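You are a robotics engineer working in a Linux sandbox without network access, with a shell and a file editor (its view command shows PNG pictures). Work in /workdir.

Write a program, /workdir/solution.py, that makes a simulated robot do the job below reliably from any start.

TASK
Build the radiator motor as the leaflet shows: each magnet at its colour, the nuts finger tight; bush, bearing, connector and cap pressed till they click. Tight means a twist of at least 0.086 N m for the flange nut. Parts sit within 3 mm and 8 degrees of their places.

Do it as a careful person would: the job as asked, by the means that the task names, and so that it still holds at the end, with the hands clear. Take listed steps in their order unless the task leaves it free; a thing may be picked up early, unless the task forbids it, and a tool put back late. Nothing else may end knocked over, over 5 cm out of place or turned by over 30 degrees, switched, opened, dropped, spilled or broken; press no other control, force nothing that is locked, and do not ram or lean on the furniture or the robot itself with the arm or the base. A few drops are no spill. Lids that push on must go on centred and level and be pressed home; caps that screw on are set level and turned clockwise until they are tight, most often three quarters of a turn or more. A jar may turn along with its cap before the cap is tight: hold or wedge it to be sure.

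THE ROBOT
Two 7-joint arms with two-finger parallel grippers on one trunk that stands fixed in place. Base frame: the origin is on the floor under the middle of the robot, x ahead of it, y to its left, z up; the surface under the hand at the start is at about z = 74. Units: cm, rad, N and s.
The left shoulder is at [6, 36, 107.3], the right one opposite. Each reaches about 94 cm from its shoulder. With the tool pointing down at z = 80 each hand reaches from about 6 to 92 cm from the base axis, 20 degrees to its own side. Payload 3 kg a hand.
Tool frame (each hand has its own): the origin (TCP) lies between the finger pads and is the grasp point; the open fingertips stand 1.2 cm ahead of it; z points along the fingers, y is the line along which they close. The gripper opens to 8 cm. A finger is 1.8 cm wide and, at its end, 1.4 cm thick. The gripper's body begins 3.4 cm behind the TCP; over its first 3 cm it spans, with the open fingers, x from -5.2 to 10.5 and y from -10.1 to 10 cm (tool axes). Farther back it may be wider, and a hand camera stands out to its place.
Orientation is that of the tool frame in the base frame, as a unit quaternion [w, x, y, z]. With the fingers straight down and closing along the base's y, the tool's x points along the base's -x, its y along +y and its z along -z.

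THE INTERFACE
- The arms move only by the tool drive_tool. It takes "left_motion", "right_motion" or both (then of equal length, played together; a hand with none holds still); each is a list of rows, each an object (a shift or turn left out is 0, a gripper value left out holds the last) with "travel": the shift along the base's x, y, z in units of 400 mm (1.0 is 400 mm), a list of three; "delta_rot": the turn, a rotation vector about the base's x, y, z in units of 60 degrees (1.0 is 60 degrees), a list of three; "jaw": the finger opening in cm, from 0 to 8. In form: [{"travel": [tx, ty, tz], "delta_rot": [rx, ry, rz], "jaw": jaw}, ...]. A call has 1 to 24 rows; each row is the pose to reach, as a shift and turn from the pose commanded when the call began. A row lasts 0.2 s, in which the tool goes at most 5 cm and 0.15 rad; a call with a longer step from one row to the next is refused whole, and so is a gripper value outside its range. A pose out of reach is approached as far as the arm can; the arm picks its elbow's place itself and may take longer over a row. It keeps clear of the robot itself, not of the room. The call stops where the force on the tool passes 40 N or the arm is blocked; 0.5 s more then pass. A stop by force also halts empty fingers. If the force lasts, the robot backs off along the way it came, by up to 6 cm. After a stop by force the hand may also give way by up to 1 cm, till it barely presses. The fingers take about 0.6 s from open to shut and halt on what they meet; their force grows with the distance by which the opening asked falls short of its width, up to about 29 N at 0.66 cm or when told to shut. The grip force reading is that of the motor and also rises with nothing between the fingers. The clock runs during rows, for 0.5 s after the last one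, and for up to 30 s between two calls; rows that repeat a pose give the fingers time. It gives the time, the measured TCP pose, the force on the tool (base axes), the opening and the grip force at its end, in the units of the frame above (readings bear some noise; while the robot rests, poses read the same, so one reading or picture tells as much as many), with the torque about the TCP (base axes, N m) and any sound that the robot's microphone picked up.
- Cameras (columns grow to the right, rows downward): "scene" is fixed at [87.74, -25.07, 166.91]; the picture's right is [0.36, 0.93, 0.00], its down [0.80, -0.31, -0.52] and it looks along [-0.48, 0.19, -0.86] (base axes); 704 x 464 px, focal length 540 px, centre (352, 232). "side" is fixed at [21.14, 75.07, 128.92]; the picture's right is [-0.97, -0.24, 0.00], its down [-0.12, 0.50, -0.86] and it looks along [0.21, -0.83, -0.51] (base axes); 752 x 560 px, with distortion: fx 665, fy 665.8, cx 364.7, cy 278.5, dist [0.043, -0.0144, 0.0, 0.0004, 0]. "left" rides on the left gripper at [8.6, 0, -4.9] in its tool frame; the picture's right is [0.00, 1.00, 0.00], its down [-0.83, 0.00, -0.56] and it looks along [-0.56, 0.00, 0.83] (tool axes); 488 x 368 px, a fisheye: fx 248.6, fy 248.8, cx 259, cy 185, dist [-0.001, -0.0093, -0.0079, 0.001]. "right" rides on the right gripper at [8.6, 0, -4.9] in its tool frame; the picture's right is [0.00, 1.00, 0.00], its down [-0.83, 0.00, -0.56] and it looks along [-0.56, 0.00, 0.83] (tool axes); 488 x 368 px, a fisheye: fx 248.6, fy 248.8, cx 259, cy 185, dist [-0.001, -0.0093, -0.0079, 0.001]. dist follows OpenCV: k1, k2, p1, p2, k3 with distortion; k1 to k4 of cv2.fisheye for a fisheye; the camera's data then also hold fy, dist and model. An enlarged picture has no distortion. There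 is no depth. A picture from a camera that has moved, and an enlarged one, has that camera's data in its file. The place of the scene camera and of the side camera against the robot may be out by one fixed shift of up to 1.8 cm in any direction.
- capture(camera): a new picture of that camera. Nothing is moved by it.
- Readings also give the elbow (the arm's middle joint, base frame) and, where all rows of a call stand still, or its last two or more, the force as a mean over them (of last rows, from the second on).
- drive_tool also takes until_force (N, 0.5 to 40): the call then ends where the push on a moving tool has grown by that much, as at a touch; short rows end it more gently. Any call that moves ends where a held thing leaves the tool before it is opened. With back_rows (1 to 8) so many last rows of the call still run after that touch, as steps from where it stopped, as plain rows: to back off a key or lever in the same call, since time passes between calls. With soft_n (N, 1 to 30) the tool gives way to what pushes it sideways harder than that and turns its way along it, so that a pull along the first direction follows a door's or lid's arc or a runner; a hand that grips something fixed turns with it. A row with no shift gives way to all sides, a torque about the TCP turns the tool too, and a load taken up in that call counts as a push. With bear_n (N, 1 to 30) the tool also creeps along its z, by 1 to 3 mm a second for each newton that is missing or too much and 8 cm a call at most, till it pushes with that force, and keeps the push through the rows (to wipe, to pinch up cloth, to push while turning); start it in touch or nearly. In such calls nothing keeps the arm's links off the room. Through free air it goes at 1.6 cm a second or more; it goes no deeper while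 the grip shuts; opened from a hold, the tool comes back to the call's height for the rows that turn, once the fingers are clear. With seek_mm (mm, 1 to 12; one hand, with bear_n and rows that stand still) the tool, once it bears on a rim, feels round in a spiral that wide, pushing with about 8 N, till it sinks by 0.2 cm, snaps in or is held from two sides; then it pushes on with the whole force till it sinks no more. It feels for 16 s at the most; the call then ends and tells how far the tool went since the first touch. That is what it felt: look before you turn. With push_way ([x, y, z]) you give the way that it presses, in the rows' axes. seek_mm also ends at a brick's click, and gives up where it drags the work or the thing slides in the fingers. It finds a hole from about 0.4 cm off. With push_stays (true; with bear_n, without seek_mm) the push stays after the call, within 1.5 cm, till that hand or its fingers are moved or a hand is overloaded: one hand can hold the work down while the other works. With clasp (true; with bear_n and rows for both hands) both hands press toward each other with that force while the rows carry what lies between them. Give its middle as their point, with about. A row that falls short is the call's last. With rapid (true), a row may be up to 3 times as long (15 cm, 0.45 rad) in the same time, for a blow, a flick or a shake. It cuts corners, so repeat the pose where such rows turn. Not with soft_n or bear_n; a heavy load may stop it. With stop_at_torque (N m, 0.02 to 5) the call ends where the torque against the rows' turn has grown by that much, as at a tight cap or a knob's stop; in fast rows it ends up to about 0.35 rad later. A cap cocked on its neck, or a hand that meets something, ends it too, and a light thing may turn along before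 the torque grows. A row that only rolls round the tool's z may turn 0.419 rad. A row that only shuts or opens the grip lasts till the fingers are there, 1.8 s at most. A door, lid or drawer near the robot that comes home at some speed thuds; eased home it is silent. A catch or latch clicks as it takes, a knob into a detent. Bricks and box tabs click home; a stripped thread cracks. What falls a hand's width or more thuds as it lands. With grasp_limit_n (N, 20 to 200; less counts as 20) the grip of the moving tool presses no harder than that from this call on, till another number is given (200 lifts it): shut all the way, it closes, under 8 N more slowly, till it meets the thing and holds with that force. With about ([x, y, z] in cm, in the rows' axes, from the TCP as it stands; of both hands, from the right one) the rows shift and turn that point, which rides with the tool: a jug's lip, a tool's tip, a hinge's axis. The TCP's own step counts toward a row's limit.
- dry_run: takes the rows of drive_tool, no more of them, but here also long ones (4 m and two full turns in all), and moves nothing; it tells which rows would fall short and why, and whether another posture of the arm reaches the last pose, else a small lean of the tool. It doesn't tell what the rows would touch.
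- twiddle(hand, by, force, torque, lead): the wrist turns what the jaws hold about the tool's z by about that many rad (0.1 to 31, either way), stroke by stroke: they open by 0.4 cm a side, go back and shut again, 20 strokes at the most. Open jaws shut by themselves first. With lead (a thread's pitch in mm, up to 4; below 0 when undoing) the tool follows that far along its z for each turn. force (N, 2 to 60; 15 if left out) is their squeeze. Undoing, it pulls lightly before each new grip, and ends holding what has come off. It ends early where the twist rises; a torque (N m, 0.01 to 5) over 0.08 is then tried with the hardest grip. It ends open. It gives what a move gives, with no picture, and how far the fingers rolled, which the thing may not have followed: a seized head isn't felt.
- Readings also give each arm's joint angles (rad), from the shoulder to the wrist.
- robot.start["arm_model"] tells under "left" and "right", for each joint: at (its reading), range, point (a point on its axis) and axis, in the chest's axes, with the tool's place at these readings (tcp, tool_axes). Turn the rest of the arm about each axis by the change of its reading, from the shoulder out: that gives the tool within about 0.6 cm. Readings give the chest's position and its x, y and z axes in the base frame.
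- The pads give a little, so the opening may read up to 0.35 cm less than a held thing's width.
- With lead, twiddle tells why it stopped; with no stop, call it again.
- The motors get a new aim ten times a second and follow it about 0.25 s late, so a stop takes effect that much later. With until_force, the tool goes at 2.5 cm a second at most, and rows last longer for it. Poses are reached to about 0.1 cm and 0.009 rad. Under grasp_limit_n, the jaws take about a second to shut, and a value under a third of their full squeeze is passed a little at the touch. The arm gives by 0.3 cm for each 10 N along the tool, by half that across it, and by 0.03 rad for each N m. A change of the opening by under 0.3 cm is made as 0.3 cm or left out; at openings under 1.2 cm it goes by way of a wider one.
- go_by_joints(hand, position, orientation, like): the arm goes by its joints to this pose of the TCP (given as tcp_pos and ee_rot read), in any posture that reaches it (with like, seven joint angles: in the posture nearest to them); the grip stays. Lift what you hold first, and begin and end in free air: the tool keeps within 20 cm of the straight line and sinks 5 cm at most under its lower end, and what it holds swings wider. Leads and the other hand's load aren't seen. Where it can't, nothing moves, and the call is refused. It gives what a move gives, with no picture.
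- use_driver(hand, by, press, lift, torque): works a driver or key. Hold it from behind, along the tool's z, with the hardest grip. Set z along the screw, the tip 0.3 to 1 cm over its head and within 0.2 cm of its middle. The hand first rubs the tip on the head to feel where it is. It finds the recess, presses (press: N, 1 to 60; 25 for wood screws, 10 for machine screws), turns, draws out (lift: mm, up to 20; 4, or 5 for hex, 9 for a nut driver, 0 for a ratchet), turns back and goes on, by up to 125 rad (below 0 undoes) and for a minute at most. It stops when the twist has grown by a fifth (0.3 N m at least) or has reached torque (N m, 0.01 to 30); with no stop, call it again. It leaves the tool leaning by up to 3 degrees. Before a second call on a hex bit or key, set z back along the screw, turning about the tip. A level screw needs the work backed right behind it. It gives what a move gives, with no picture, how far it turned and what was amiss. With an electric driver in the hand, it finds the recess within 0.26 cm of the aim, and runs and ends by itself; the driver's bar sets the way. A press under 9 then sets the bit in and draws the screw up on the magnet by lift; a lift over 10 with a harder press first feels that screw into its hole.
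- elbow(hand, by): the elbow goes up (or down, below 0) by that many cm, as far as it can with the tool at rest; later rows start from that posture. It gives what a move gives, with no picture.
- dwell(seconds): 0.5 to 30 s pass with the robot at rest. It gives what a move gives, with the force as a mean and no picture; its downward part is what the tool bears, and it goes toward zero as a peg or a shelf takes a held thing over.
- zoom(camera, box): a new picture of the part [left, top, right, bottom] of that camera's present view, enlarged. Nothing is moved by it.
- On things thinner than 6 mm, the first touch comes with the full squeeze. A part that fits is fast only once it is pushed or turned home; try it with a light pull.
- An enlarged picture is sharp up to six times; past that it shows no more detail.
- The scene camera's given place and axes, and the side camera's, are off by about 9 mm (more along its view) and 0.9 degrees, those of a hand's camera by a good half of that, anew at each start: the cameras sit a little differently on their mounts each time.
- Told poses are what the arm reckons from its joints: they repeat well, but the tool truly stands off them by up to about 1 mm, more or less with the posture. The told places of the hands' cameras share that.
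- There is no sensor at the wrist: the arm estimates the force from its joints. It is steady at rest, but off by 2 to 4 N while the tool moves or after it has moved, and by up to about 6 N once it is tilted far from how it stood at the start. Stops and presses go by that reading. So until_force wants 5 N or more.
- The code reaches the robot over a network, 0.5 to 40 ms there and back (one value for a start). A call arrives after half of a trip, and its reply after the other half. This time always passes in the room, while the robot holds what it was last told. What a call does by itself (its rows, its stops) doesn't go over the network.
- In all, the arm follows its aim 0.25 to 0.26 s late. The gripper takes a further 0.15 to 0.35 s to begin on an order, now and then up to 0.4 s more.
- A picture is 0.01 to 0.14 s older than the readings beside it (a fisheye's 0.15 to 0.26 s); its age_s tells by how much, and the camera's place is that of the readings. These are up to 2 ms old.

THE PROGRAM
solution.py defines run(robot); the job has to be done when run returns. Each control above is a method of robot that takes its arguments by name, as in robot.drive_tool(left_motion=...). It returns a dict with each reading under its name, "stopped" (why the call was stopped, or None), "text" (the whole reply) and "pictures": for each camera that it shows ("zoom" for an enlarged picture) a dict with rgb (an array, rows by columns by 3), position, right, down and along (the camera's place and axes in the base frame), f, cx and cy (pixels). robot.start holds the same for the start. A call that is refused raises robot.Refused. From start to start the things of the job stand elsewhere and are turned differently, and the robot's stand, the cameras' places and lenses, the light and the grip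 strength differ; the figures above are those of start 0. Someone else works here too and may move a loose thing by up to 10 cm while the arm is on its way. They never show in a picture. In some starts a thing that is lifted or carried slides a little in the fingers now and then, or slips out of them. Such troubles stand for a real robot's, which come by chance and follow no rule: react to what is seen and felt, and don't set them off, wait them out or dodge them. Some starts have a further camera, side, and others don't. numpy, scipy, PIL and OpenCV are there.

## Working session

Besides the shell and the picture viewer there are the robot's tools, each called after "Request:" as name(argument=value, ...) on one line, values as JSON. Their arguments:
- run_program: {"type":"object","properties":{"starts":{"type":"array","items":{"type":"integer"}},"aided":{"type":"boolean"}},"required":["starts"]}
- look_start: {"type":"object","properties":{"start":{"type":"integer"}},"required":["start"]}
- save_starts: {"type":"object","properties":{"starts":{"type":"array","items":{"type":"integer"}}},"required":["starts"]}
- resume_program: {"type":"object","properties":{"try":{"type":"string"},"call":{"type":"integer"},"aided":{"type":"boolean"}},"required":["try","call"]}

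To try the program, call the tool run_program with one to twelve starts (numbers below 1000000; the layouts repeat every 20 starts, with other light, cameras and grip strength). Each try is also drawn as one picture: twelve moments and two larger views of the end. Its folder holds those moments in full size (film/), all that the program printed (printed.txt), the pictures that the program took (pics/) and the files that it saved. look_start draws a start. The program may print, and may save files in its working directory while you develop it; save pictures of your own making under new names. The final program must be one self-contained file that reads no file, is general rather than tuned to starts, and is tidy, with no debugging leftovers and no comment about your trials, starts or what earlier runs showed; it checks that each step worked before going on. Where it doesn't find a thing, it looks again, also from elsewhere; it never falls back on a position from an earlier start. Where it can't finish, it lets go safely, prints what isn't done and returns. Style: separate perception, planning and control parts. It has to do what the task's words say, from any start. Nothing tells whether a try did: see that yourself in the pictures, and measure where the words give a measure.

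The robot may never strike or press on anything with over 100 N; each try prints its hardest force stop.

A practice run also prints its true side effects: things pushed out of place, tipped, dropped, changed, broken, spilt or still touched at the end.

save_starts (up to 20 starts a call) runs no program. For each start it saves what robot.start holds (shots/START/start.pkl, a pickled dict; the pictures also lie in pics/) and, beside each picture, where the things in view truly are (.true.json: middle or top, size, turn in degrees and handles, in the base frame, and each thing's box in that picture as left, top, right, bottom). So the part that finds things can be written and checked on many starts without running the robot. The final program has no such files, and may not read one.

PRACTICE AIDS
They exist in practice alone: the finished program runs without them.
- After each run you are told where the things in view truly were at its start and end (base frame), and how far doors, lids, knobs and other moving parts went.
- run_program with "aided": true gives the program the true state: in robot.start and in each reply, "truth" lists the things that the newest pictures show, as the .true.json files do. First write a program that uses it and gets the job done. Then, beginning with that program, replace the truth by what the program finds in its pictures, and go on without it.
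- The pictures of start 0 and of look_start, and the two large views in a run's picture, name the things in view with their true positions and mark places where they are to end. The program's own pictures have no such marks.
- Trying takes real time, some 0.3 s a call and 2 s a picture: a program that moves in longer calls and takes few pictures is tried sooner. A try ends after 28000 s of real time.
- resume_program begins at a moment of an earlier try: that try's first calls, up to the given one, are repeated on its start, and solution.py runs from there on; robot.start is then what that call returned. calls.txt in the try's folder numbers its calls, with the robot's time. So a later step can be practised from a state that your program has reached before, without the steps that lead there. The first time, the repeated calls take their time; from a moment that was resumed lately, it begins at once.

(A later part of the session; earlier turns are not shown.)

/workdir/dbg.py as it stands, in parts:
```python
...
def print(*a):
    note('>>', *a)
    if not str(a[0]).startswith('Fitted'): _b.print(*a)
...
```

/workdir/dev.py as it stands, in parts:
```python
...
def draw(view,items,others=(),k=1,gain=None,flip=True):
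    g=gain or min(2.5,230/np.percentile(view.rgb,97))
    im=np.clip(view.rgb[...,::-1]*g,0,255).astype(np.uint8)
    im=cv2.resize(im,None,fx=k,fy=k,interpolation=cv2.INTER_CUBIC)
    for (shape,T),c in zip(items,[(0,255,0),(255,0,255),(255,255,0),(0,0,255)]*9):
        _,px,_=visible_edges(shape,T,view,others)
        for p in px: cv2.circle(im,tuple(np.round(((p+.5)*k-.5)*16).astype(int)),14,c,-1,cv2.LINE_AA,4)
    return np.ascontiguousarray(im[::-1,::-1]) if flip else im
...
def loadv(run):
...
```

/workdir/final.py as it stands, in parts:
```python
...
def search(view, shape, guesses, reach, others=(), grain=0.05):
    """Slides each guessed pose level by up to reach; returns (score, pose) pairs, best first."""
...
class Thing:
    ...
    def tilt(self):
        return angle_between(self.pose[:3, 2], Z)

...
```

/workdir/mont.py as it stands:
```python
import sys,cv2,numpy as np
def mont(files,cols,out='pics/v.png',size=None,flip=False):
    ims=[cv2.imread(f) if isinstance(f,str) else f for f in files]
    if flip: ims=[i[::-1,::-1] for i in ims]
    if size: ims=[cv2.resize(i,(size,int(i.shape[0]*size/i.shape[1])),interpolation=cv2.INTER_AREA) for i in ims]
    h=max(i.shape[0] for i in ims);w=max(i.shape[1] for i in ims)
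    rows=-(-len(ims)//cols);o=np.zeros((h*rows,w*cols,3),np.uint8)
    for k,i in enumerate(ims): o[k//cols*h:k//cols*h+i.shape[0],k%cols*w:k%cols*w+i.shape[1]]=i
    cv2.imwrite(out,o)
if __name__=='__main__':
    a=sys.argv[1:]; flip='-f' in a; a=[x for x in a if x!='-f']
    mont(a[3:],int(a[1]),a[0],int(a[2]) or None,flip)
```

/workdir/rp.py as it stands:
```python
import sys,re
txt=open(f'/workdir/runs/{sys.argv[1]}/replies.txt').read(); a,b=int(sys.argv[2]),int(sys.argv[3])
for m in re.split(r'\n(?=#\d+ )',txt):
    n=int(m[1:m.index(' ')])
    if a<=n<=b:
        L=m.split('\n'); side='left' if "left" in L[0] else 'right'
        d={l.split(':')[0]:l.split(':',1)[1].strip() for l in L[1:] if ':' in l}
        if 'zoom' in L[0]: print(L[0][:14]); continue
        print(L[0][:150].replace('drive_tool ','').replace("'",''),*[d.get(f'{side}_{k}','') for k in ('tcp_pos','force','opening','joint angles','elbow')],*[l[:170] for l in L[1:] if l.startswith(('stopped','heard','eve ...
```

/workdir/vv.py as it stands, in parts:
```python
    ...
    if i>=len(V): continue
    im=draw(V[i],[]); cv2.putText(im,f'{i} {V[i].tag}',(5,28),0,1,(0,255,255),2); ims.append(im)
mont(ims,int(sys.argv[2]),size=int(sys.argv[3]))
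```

```bash
cd /workdir && export OMP_NUM_THREADS=1 && python3 - <<'E'
from dev import *
A=loadv('023_start102');B=loadv('023_start108');C=loadv('023_start121')
ims=[]
for V,i in ((A,150),(A,151),(B,60),(B,61),(C,61),(C,62)):
    im=draw(V[i],[]); cv2.putText(im,f'{i} {V[i].tag}',(5,28),0,1,(0,255,255),2); ims.append(im)
mont(ims,3,size=440)
E
```

```text
(no output)
```

View /workdir/pics/v.png

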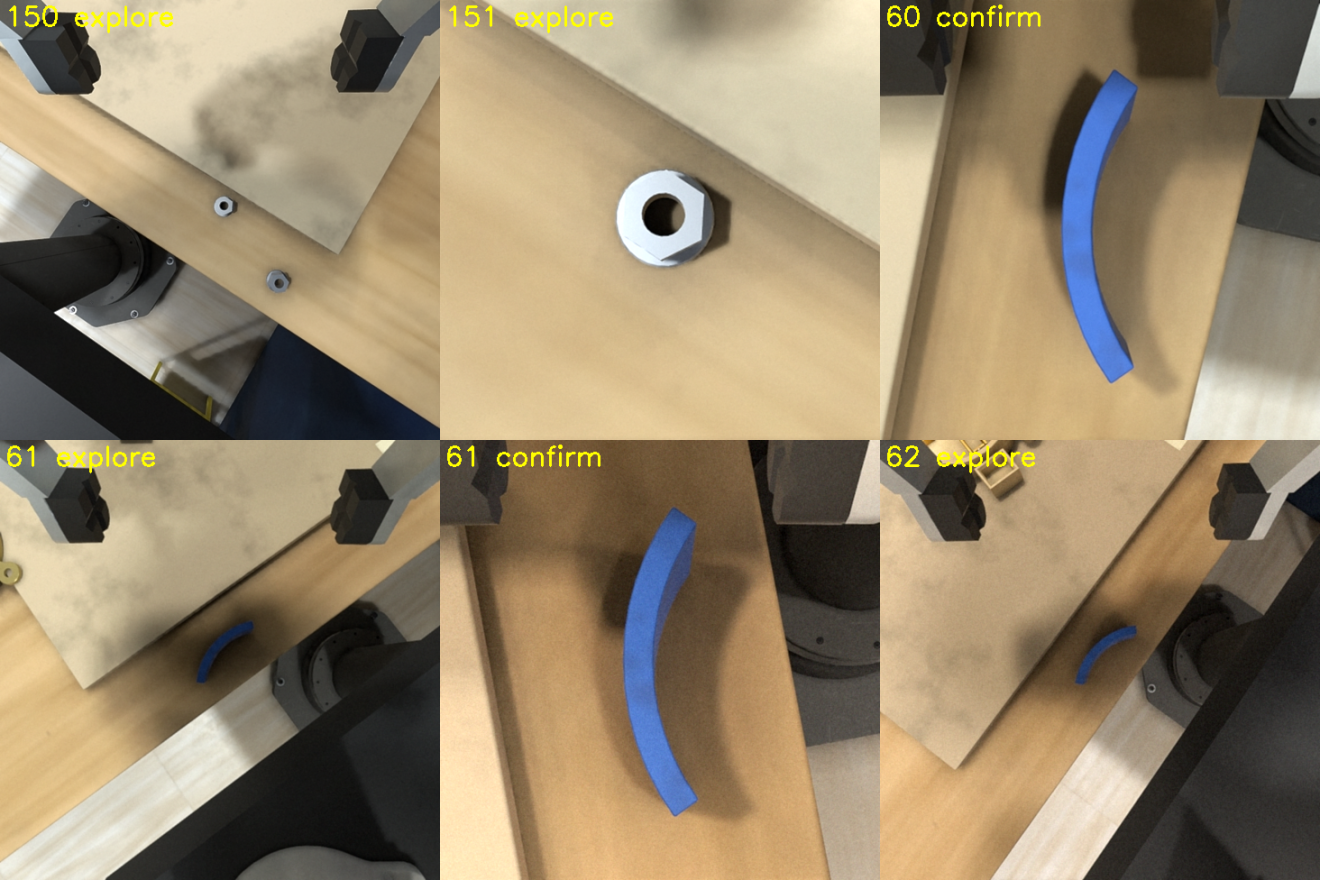

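```bash
cd /workdir && cat t12.py t12.sh; for s in 102 103 108 109; do grep -B7 -E "not where it was|does not sit|stays on the edge" runs/023_start$s/notes.txt | grep -v "no way" | cut -c1-190; echo; done
```

```text
# chain the planned ways through a whole build, with a stand-in for the robot that only tracks joints
from dev import *
start=pickle.load(open('shots/10/start.pkl','rb'))
class FakeArm:
    def __init__(s,side):
        s.side,s.sign=side,1 if side=='left' else -1
        s.linkage=Linkage(start['arm_model'][side],pose(start['chest position']),s.sign)
        s.angles=np.array(start[side+'_joint angles']); s.opening=8; s.swings=0
    @property
    def tool(s): return s.linkage.frames(s.angles)[0]
    def reaches(s,*t): return True
    error=Arm.error
    def go(s,poses,jaw=None):
        s.angles=functools.reduce(lambda q,T: (lambda r: q if r is None else r)(s.linkage.solve(q,T)),poses,s.angles); s.most=max(getattr(s,'most',0),abs(s.angles[2])); s.opening=s.opening if jaw is None else jaw
    def move(s,*t): s.go(path((s.tool,)+t,s.sign))
    def swing(s,t,p): s.angles=p; s.swings+=1
def note_drift(*a): pass
for s in map(int,sys.argv[1:]):
    V,H=loadc(s); b=Bench(H,find_leaflet([V[0],V[5]],H).pose)
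    b.loose=[Thing(*a) for a in pickle.load(open(f'cache/loose{s}.pkl','rb'))]
    crew=Crew.__new__(Crew); crew.arms=[FakeArm('left'),FakeArm('right')]; crew.bench=crew.busy=None
    t0=time.time(); print('==',s,show(H)[:2])
    for a in crew.arms: crew.park(a)
    crew.bench=b; scout=Scout(crew); hd=Handler(crew,scout); B=Builder.__new__(Builder); B.crew=crew
    for a in crew.arms:
        crew.travel(a,Trip(viewpoint(vec(50,0,74.9),41,0,26*DEG,CAMERA_LEAN-26*DEG)))
        for yaw,lean,d in ((0,34,26),(-45,5,22),(45,-5,22),(135,5,22)): crew.travel(a,Trip(viewpoint(apply(H,3*Z),d,-a.sign*yaw*DEG,lean*DEG),8))
    for x,y in Scout.PATCHES:
        p=apply(H,(x,y,0))
        try: scout.go_over(crew.arms_for(p)[0],p,33)
        except Trouble as e: print('patch',x,y,e)
    scout.inspect=lambda arm,thing,yaw: (scout.go_over(arm,thing.middle,20,yaw,thing),thing)[1]
    scout.confirm=lambda arm,thing: True
    for name,seats in leaflet_steps(QUARTERS[1::2]):
        while seats and any(t.name==name for t in b.loose):
            try:
                hd.placed=[]
                for k in range(5):
                    arm,t=hd.single_out([t for t in b.loose if t.name==name],seats)
                    arm,g,sd=hd.plan(arm,t,seats)
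                    if g is None: raise Trouble('no grip')
                    hd.approach(arm,t,g); arm.move(t.pose@g.tool); arm.opening=g.width
                    hold=Hold(arm,t,g); b.loose.remove(t)
                    if sd is None: break
                    crew.travel(arm,trip_down(sd,1.5,t,hold.inside)); arm.move(sd); hd.placed.append(sd)
                    T=hold.pose; axis=np.abs(T[2,:3]).argmax(); R=turn_between(T[:3,axis]*np.sign(T[2,axis]),Z)@T[:3,:3]
                    b.loose.append(Thing(name,pose(vec(*T[:2,3],H[2,3]+depth_below(R,t.shape.points)),R)).righted()); arm.move(arm.tool@pose(-3.5*Z))
                if k>1 or sd is not None: print('  MANY',name,k)
                seat,i,_t=B.choose_seat(hold,seats); B.crew.travel(hold.arm,_t); b.built.append(Thing(name,seat)); del seats[i]
            except Trouble as e:
                print('  TROUBLE',name,t.middle.round(1),e); b.loose=[x for x in b.loose if x is not t]; seats.pop()
    print('swings',[a.swings for a in crew.arms],[round(float(a.most),2) for a in crew.arms],round(time.time()-t0))
(python3 t12.py 20 21 22 23 24 > /tmp/a.txt 2>&1 & python3 t12.py 25 26 27 28 29 > /tmp/b.txt 2>&1; wait); cat /tmp/a.txt /tmp/b.txt | grep -v "^stand up" | cut -c1-200 | awk '/^no way/{c++; if(c>2) next} !/^no way/{if(c>2) print "  ..." c; c=0} {print}'
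[334 v82] down 0 [ 0.02 -0.02  0.01] [-1.8 -1.1  3.5] 0.34
[337 v83] motor [ 0.03 -0.01  0.05  0.05 -0.   -0.1 ] 0.59
[337 v83] CHECK plate [ 0.03 -0.02  0.05  0.    0.02  0.08] 0.68
[337 v83] >> Fitted: plate.
[342 v85] found brush [ 43.8 -15.4  75.5] t3 0.83;
[342 v85] top brush [ 43.81 -15.4   74.9    0.41   3.16  19.25] 3
[346 v86] two brush [ 43.82 -15.4   75.02   0.59   3.08  19.28] [ 0.01  0.    0.11  0.16 -0.11  0.03] 0.04
[346 v86] >> The brush has to be taken again: the brush is not where it was.

[476 v112] motor [ 0.08  0.06  0.05 -0.04  0.03  0.42] 0.59
[476 v112] CHECK brush [-0.1   0.05  0.17 -1.31 -0.51 -1.58] 0.58
[476 v112] >> Fitted: brush.
[482 v114] found brush [ 35.  -36.2  74.6] t0 0.76;
[482 v114] top brush [ 34.98 -36.23  74.09   0.     0.     4.22] 0
[484 v114] stand up 0.88 [ 4.22  8.   -0.  ] [ 41.11 -18.95  76.51] [60.  8.  0.]
[487 v115] two brush [ 34.99 -36.22  74.09   0.     0.     4.23] [0.   0.01 0.01 0.   0.   0.01] 0.04
[487 v115] >> The brush has to be taken again: the brush is not where it was.

[518 v123] shut 0.78 25.2 [ 1.6 -0.4  1.2]
[523 v124] held [ 0.02 -0.01  0.  ] [ 0.16 -0.5   0.13] 0.81
[524 v125] motor [ 0.    0.01  0.04  0.21 -0.04  0.13] 0.6
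[529 v125] down 0 [-0.04  0.01  0.07] [ 1.9 -0.2  3.7] 0.78
[532 v126] motor [-0.08  0.04  0.03  0.19 -0.2   0.32] 0.66
[532 v126] CHECK brush [ 0.   -0.13  0.06 -7.15 -1.82 -1.03] 0.59
[537 v127] CHECK2 brush [ 0.05  0.03  0.16 -0.11 -7.97  0.05] 0.47
[537 v127] >> The brush does not sit right yet.

[374 v92] down 1 [0.02 0.04 1.28] [ 0.  -0.7 -0.4] 0.8
[380 v92] down 2 [0.05 0.07 1.26] [ 0.5 -0.9  1.2] 0.8
[386 v92] down 3 [ 0.06 -0.03  1.26] [-0.4 -0.2  0. ] 0.8
[392 v92] down 4 [ 0.09 -0.03  1.23] [-0.4 -1.2 -0.2] 0.8
[398 v92] down 5 [ 0.08 -0.03  1.25] [-0.3 -0.1 -0.1] 0.8
[403 v92] down 6 [0.02 0.   0.59] [-0.7 -0.8  0.5] 0.8
[409 v92] down 7 [ 0.09 -0.02  1.24] [-0.6 -0.7 -0.3] 0.8
[410 v92] >> The brush did not go in: it stays on the edge of its seat.
```

```bash
cd /workdir && export OMP_NUM_THREADS=1 && grep -B16 "stays on the edge" runs/023_start109/notes.txt | grep -v "no way" | cut -c1-190; grep -A14 "stays on the edge" runs/023_start109/notes.txt | grep -v "no way" | cut -c1-190; python3 rp.py 023_start109 362 381 | cut -c1-100,150-300;  python3 - <<'E'
from dev import *
A=loadv('023_start102');B=loadv('023_start103');C=loadv('023_start109');D=loadv('023_start108')
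ims=[]
for V,i in ((A,85),(A,86),(B,114),(B,115),(C,89),(C,90),(D,126),(D,127)):
    im=draw(V[i],[]); cv2.putText(im,f'{i} {V[i].tag}',(5,28),0,1,(0,255,255),2); ims.append(im)
mont(ims,4,size=440)
E
```

```text
[345 v87] top brush [ 67.89 -22.56  74.2   -0.79   1.41  22.31] 2
[349 v88] two brush [ 67.87 -22.56  74.28   0.12  -0.03  22.41] [-0.02  0.01  0.08  0.61 -1.59  0.09] 0.75
[353 v88] at grasp [-0.    0.03 -0.01] [ 0.3  0.6 -0.6] [22.41 -0.06  0.12]
[355 v88] shut 0.8 24.8 [-0.1 -0.5 -1.2]
[360 v89] held [0.07 0.03 0.15] [0.06 0.02 0.67] 0.76
[361 v90] motor [ 0.03  0.07  0.03 -0.24  0.12 -0.18] 0.64
[366 v90] down 0 [0.04 0.02 1.26] [ 0.5 -1.3  0.7] 0.8
[368 v91] held [-0.09 -0.   -0.  ] [ 0.5  -2.06 -0.49] 0.78
[369 v92] motor [ 0.01  0.05  0.03 -0.22  0.09 -0.2 ] 0.66
[374 v92] down 1 [0.02 0.04 1.28] [ 0.  -0.7 -0.4] 0.8
[380 v92] down 2 [0.05 0.07 1.26] [ 0.5 -0.9  1.2] 0.8
[386 v92] down 3 [ 0.06 -0.03  1.26] [-0.4 -0.2  0. ] 0.8
[392 v92] down 4 [ 0.09 -0.03  1.23] [-0.4 -1.2 -0.2] 0.8
[398 v92] down 5 [ 0.08 -0.03  1.25] [-0.3 -0.1 -0.1] 0.8
[403 v92] down 6 [0.02 0.   0.59] [-0.7 -0.8  0.5] 0.8
[409 v92] down 7 [ 0.09 -0.02  1.24] [-0.6 -0.7 -0.3] 0.8
[410 v92] >> The brush did not go in: it stays on the edge of its seat.
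[410 v92] >> The brush did not go in: it stays on the edge of its seat.
[415 v92] put down [0.05 0.   0.13] [-1.2  0.5 -0.6]
[422 v94] found stand [ 56.2 -18.   75.6] t0 0.58; brush [ 50.2 -20.   75.6] t1 0.86;
[422 v94] top brush [ 50.26 -19.96  75.07  -0.17  -1.24  59.65] 1
[426 v95] two brush [ 50.26 -19.98  75.1   -0.18  -0.69  59.61] [-0.01 -0.01  0.03  0.25  0.47 -0.05] 0.87
[429 v95] at grasp [-0.04  0.   -0.05] [ 0.5 -0.2  0.7] [59.61 -0.48 -0.48]
[431 v95] shut 0.8 21.6 [-0.1 -0.4  2.8]
[436 v96] held [0.03 0.   0.01] [-0.14  0.55  0.67] 0.82
[437 v97] motor [ 0.03  0.05  0.02 -0.25  0.1  -0.22] 0.64
[439 v97] down 0 [0.06 0.04 1.22] [-0.2 -1.   0.8] 0.8
[441 v98] held [-0.01 -0.   -0.  ] [ 0.08 -0.59 -0.07] 0.76
[442 v99] motor [ 0.02  0.05  0.03 -0.18  0.12 -0.19] 0.66
[447 v99] down 1 [0.07 0.02 1.22] [ 0.9 -0.2  0.7] 0.8
[453 v99] down 2 [0.04 0.   0.1 ] [-0.9 -0.5  3.8] 0.8
[456 v100] motor [ 0.02  0.02  0.02 -0.07  0.14 -0.1 ] 0.66
#362 {right_motion: (1, [0.05, 0.12, -0.82], None)} [52.15, -4.41, 83.04] [0.0, 0.3, -0.6] 0.8 [0.44.07, -26.01, 132.6]
#363 {right_motion: (1, [0.01, 0.03, -0.05], None)} [52.2, -4.4, 83.02] [-0.8, -1.0, 0.6] 0.8 [0.452.11, -25.89, 132.51]
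#364 {right_motion: (1, [-0.03, 0.03, -0.04], None)} [52.17, -4.32, 82.99] [0.9, -1.6, 3.1] 0.8 [0.44.11, -25.89, 132.51]
#365 {right_motion: (1, [-0.01, -0.04, -0.01], None)} [52.21, -4.31, 82.99] [0.3, -0.9, 3.2] 0.8 [0.24.2, -25.91, 132.5]
#366 {right_motion: (12, [0.0, 0.0, -1.4], None), until_force: 8} [52.2, -4.35, 82.93] [0.5, -1.3, 0, -0.908] [24.21, -26.01, 132.51] stopped in row 5 (right hand): the force on the tool changed by as much as was asked; the commanded pose now lies on 
#367 {right_motion: (2, [-0.04, -0.02, 0.39], None)} [52.15, -4.38, 83.36] [-0.8, -0.6, -1.5] 0.8 [0 [24.02, -26.11, 132.69]
#368 zoom {'ca
#369 zoom {'ca
#370 {right_motion: (1, [0.03, -0.01, -0.39], None)} [52.14, -4.41, 82.92] [-0.7, -1.0, -0.7] 0.8 [0 [24.11, -25.48, 132.39]
#371 {right_motion: (1, [0.03, 0.01, 0.04], None)} [52.18, -4.43, 82.92] [-0.9, -0.8, 0.3] 0.8 [0.464.22, -25.71, 132.4]
#372 {right_motion: (1, [-0.0, 0.03, 0.04], None)} [52.22, -4.37, 83.01] [-0.1, -1.6, -2.0] 0.8 [0.424.12, -25.59, 132.4]
#373 {right_motion: (1, [-0.03, -0.02, -0.03], None)} [52.2, -4.35, 82.99] [-0.2, -0.5, -0.7] 0.8 [0 [24.12, -25.59, 132.4]
#374 {right_motion: (12, [0.0, 0.0, -1.4], None), until_force: 8} [52.2, -4.35, 82.95] [0.0, -0.7, -92, -0.862] [24.21, -25.59, 132.3] stopped in row 5 (right hand): the force on the tool changed by as much as was asked; the commanded pose now lies on
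#375 {right_motion: (2, [-0.02, -0.04, 0.37], None)} [52.09, -4.44, 83.3] [-0.4, 0.1, -1.1] 0.8 [0.424.0, -25.7, 132.58]
#376 {right_motion: (1, [0.09, -0.07, -0.32], None)} [52.19, -4.44, 82.99] [0.1, -0.8, -0.1] 0.8 [0.[24.18, -25.6, 132.39]
#377 {right_motion: (1, [-0.01, -0.06, -0.01], None)} [52.2, -4.56, 82.99] [0.1, -0.7, -0.3] 0.8 [0.4.1, -25.7, 132.4]
#378 {right_motion: (1, [-0.02, 0.04, -0.01], None)} [52.2, -4.55, 82.99] [0.2, -0.7, -0.3] 0.8 [0.4.1, -25.7, 132.4]
#379 {right_motion: (1, [-0.02, 0.03, -0.01], None)} [52.21, -4.43, 83.0] [-0.6, -0.4, -0.7] 0.8 [0.[24.2, -25.58, 132.38]
#380 {right_motion: (12, [0.0, 0.0, -1.4], None), until_force: 8} [52.23, -4.44, 82.94] [0.5, -0.9, , -0.864] [24.2, -25.58, 132.38] stopped in row 5 (right hand): the force on the tool changed by as much as was asked; the commanded pose now lies on t
#381 {right_motion: (2, [-0.05, -0.07, 0.39], None)} [52.12, -4.54, 83.32] [-0.9, -0.1, -0.9] 0.8 [0 [23.87, -25.81, 132.59]
```

View /workdir/pics/v.png

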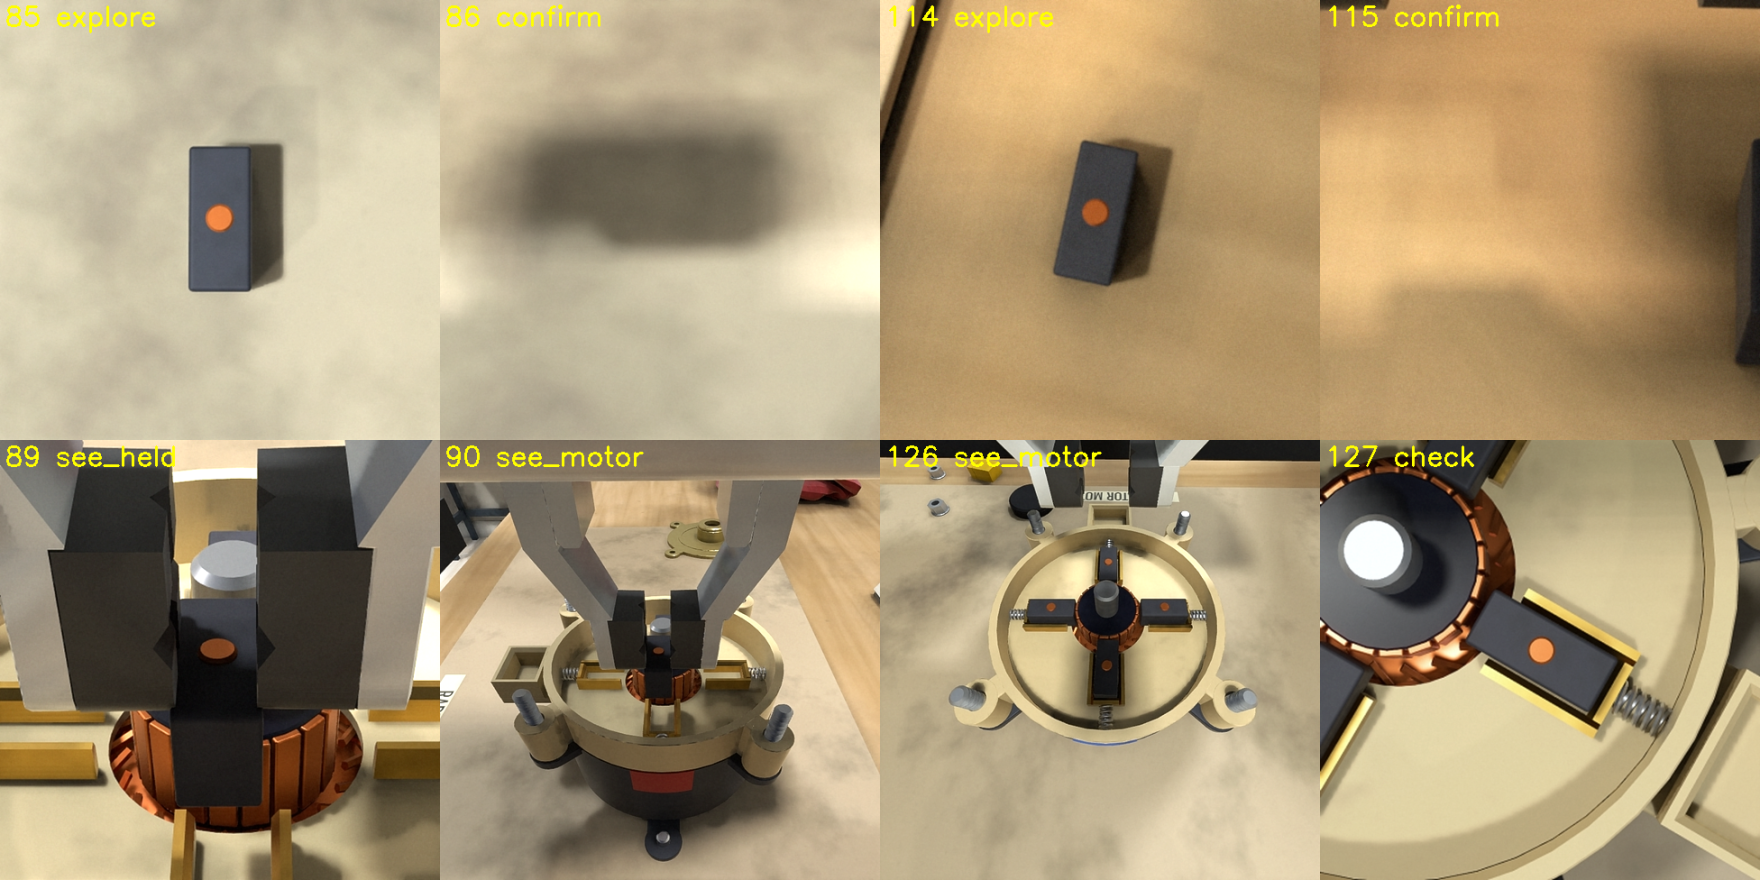

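```bash
cd /workdir && python3 - <<'E'
import glob,re,collections
C=collections.defaultdict(list); tilt=collections.defaultdict(list); Hs=collections.defaultdict(list)
for f in sorted(glob.glob('runs/02[1-3]_*/notes.txt')):
    k=None; hs=[]
    for l in open(f):
        m=re.search(r'\] down (\d) \[([^\]]*)\]',l)
        if m: k=int(m.group(1)); hs.append(float(m.group(2).split()[2]))
        m=re.search(r'CHECK ([a-z ]+) \[([^\]]*)\] ([\d.]+)',l)
        if m and k is not None:
            n=m.group(1).split()[-1]; C[n].append(k); Hs[n]+=hs[:-1]; k=None; hs=[]
            tilt[n].append([abs(float(x)) for x in m.group(2).split()]+[float(m.group(3))])
import numpy as np
np.set_printoptions(suppress=True,precision=2,linewidth=200)
for n in C: print(n,dict(collections.Counter(C[n])),sorted(Hs[n]),'max',np.max(tilt[n],0)[:5],'minmatch',np.min(tilt[n],0)[-1])
E
grep -h "CHECK2" runs/02[1-3]_*/notes.txt | cut -c1-150; grep -h -E "pushed|press 2" runs/02[1-3]_*/notes.txt | cut -c1-120 | awk '{print $3,$4,$NF}' | grep -v pushed | sort | uniq -c; grep -h pushed runs/02[1-3]_*/notes.txt | cut -c1-120
```

```text
bush {0: 18} [] max [0.09 0.11 0.21 3.36 3.22] minmatch 0.57
magnet {0: 66, 1: 1} [2.59] max [0.11 0.07 0.19 1.54 1.24] minmatch 0.56
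armature {0: 16} [] max [0.05 0.05 0.08 0.38 0.22] minmatch 0.57
plate {0: 16} [] max [0.05 0.07 0.09 0.64 0.29] minmatch 0.61
brush {0: 51, 1: 6, 2: 9} [0.4, 0.43, 0.47, 0.5, 0.54, 0.55, 0.55, 0.58, 0.59, 1.18, 1.19, 1.19, 1.19, 1.21, 1.22, 1.22, 1.22, 1.22, 1.23, 1.23, 1.24, 1.24, 1.25, 1.25, 1.25, 1.25, 1.26, 1.26, 1.26, 1.26, 1.28, 1.3] max [0.13 0.15 0.34 7.15 2.42] minmatch 0.47
spacer {0: 16} [] max [0.08 0.08 0.13 1.79 2.25] minmatch 0.67
bearing {1: 3, 0: 11, 3: 1, 2: 1} [0.66, 0.67, 0.72, 0.72, 0.76, 0.77, 0.79, 0.83] max [0.07 0.06 0.09 0.63 0.64] minmatch 0.7
shield {0: 16} [] max [0.09 0.05 0.07 0.8  0.56] minmatch 0.58
nut {0: 54, 1: 6, 2: 1} [0.79, 0.79, 0.84, 0.84, 0.85, 0.85, 0.89, 0.89] max [0.12 0.09 0.24 3.55 3.7 ] minmatch 0.46
cap {0: 14} [] max [0.09 0.06 0.13 1.17 1.15] minmatch 0.62
connector {0: 9, 3: 3, 1: 2} [0.7, 0.7, 0.74, 0.75, 0.76, 0.77, 0.77, 0.79, 0.8, 0.81, 0.82] max [0.14 0.11 0.15 1.77 1.83] minmatch 0.64
[437 v101] CHECK2 brush [ 0.1  -0.    0.15 -0.08 -4.47 -0.34] 0.63
[491 v121] CHECK2 brush [-0.22  0.07  0.27 -1.1   9.96 -1.46] 0.64
[537 v127] CHECK2 brush [ 0.05  0.03  0.16 -0.11 -7.97  0.05] 0.47
      9 press 21 0
     47 press 21 1
      4 press 28 0
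      5 press 28 1
[149 v48] pushed [ 0.1  -0.01  0.07] [-7.2 -8.3 28.8] 1
[115 v36] pushed [ 0.1  -0.02  0.11] [-8.1 -6.1 30.6] 1
[115 v38] pushed [0.07 0.03 0.07] [ -3.7 -10.   28.7] 1
[113 v34] pushed [0.06 0.03 0.06] [-9.2 -6.2 30. ] 1
```

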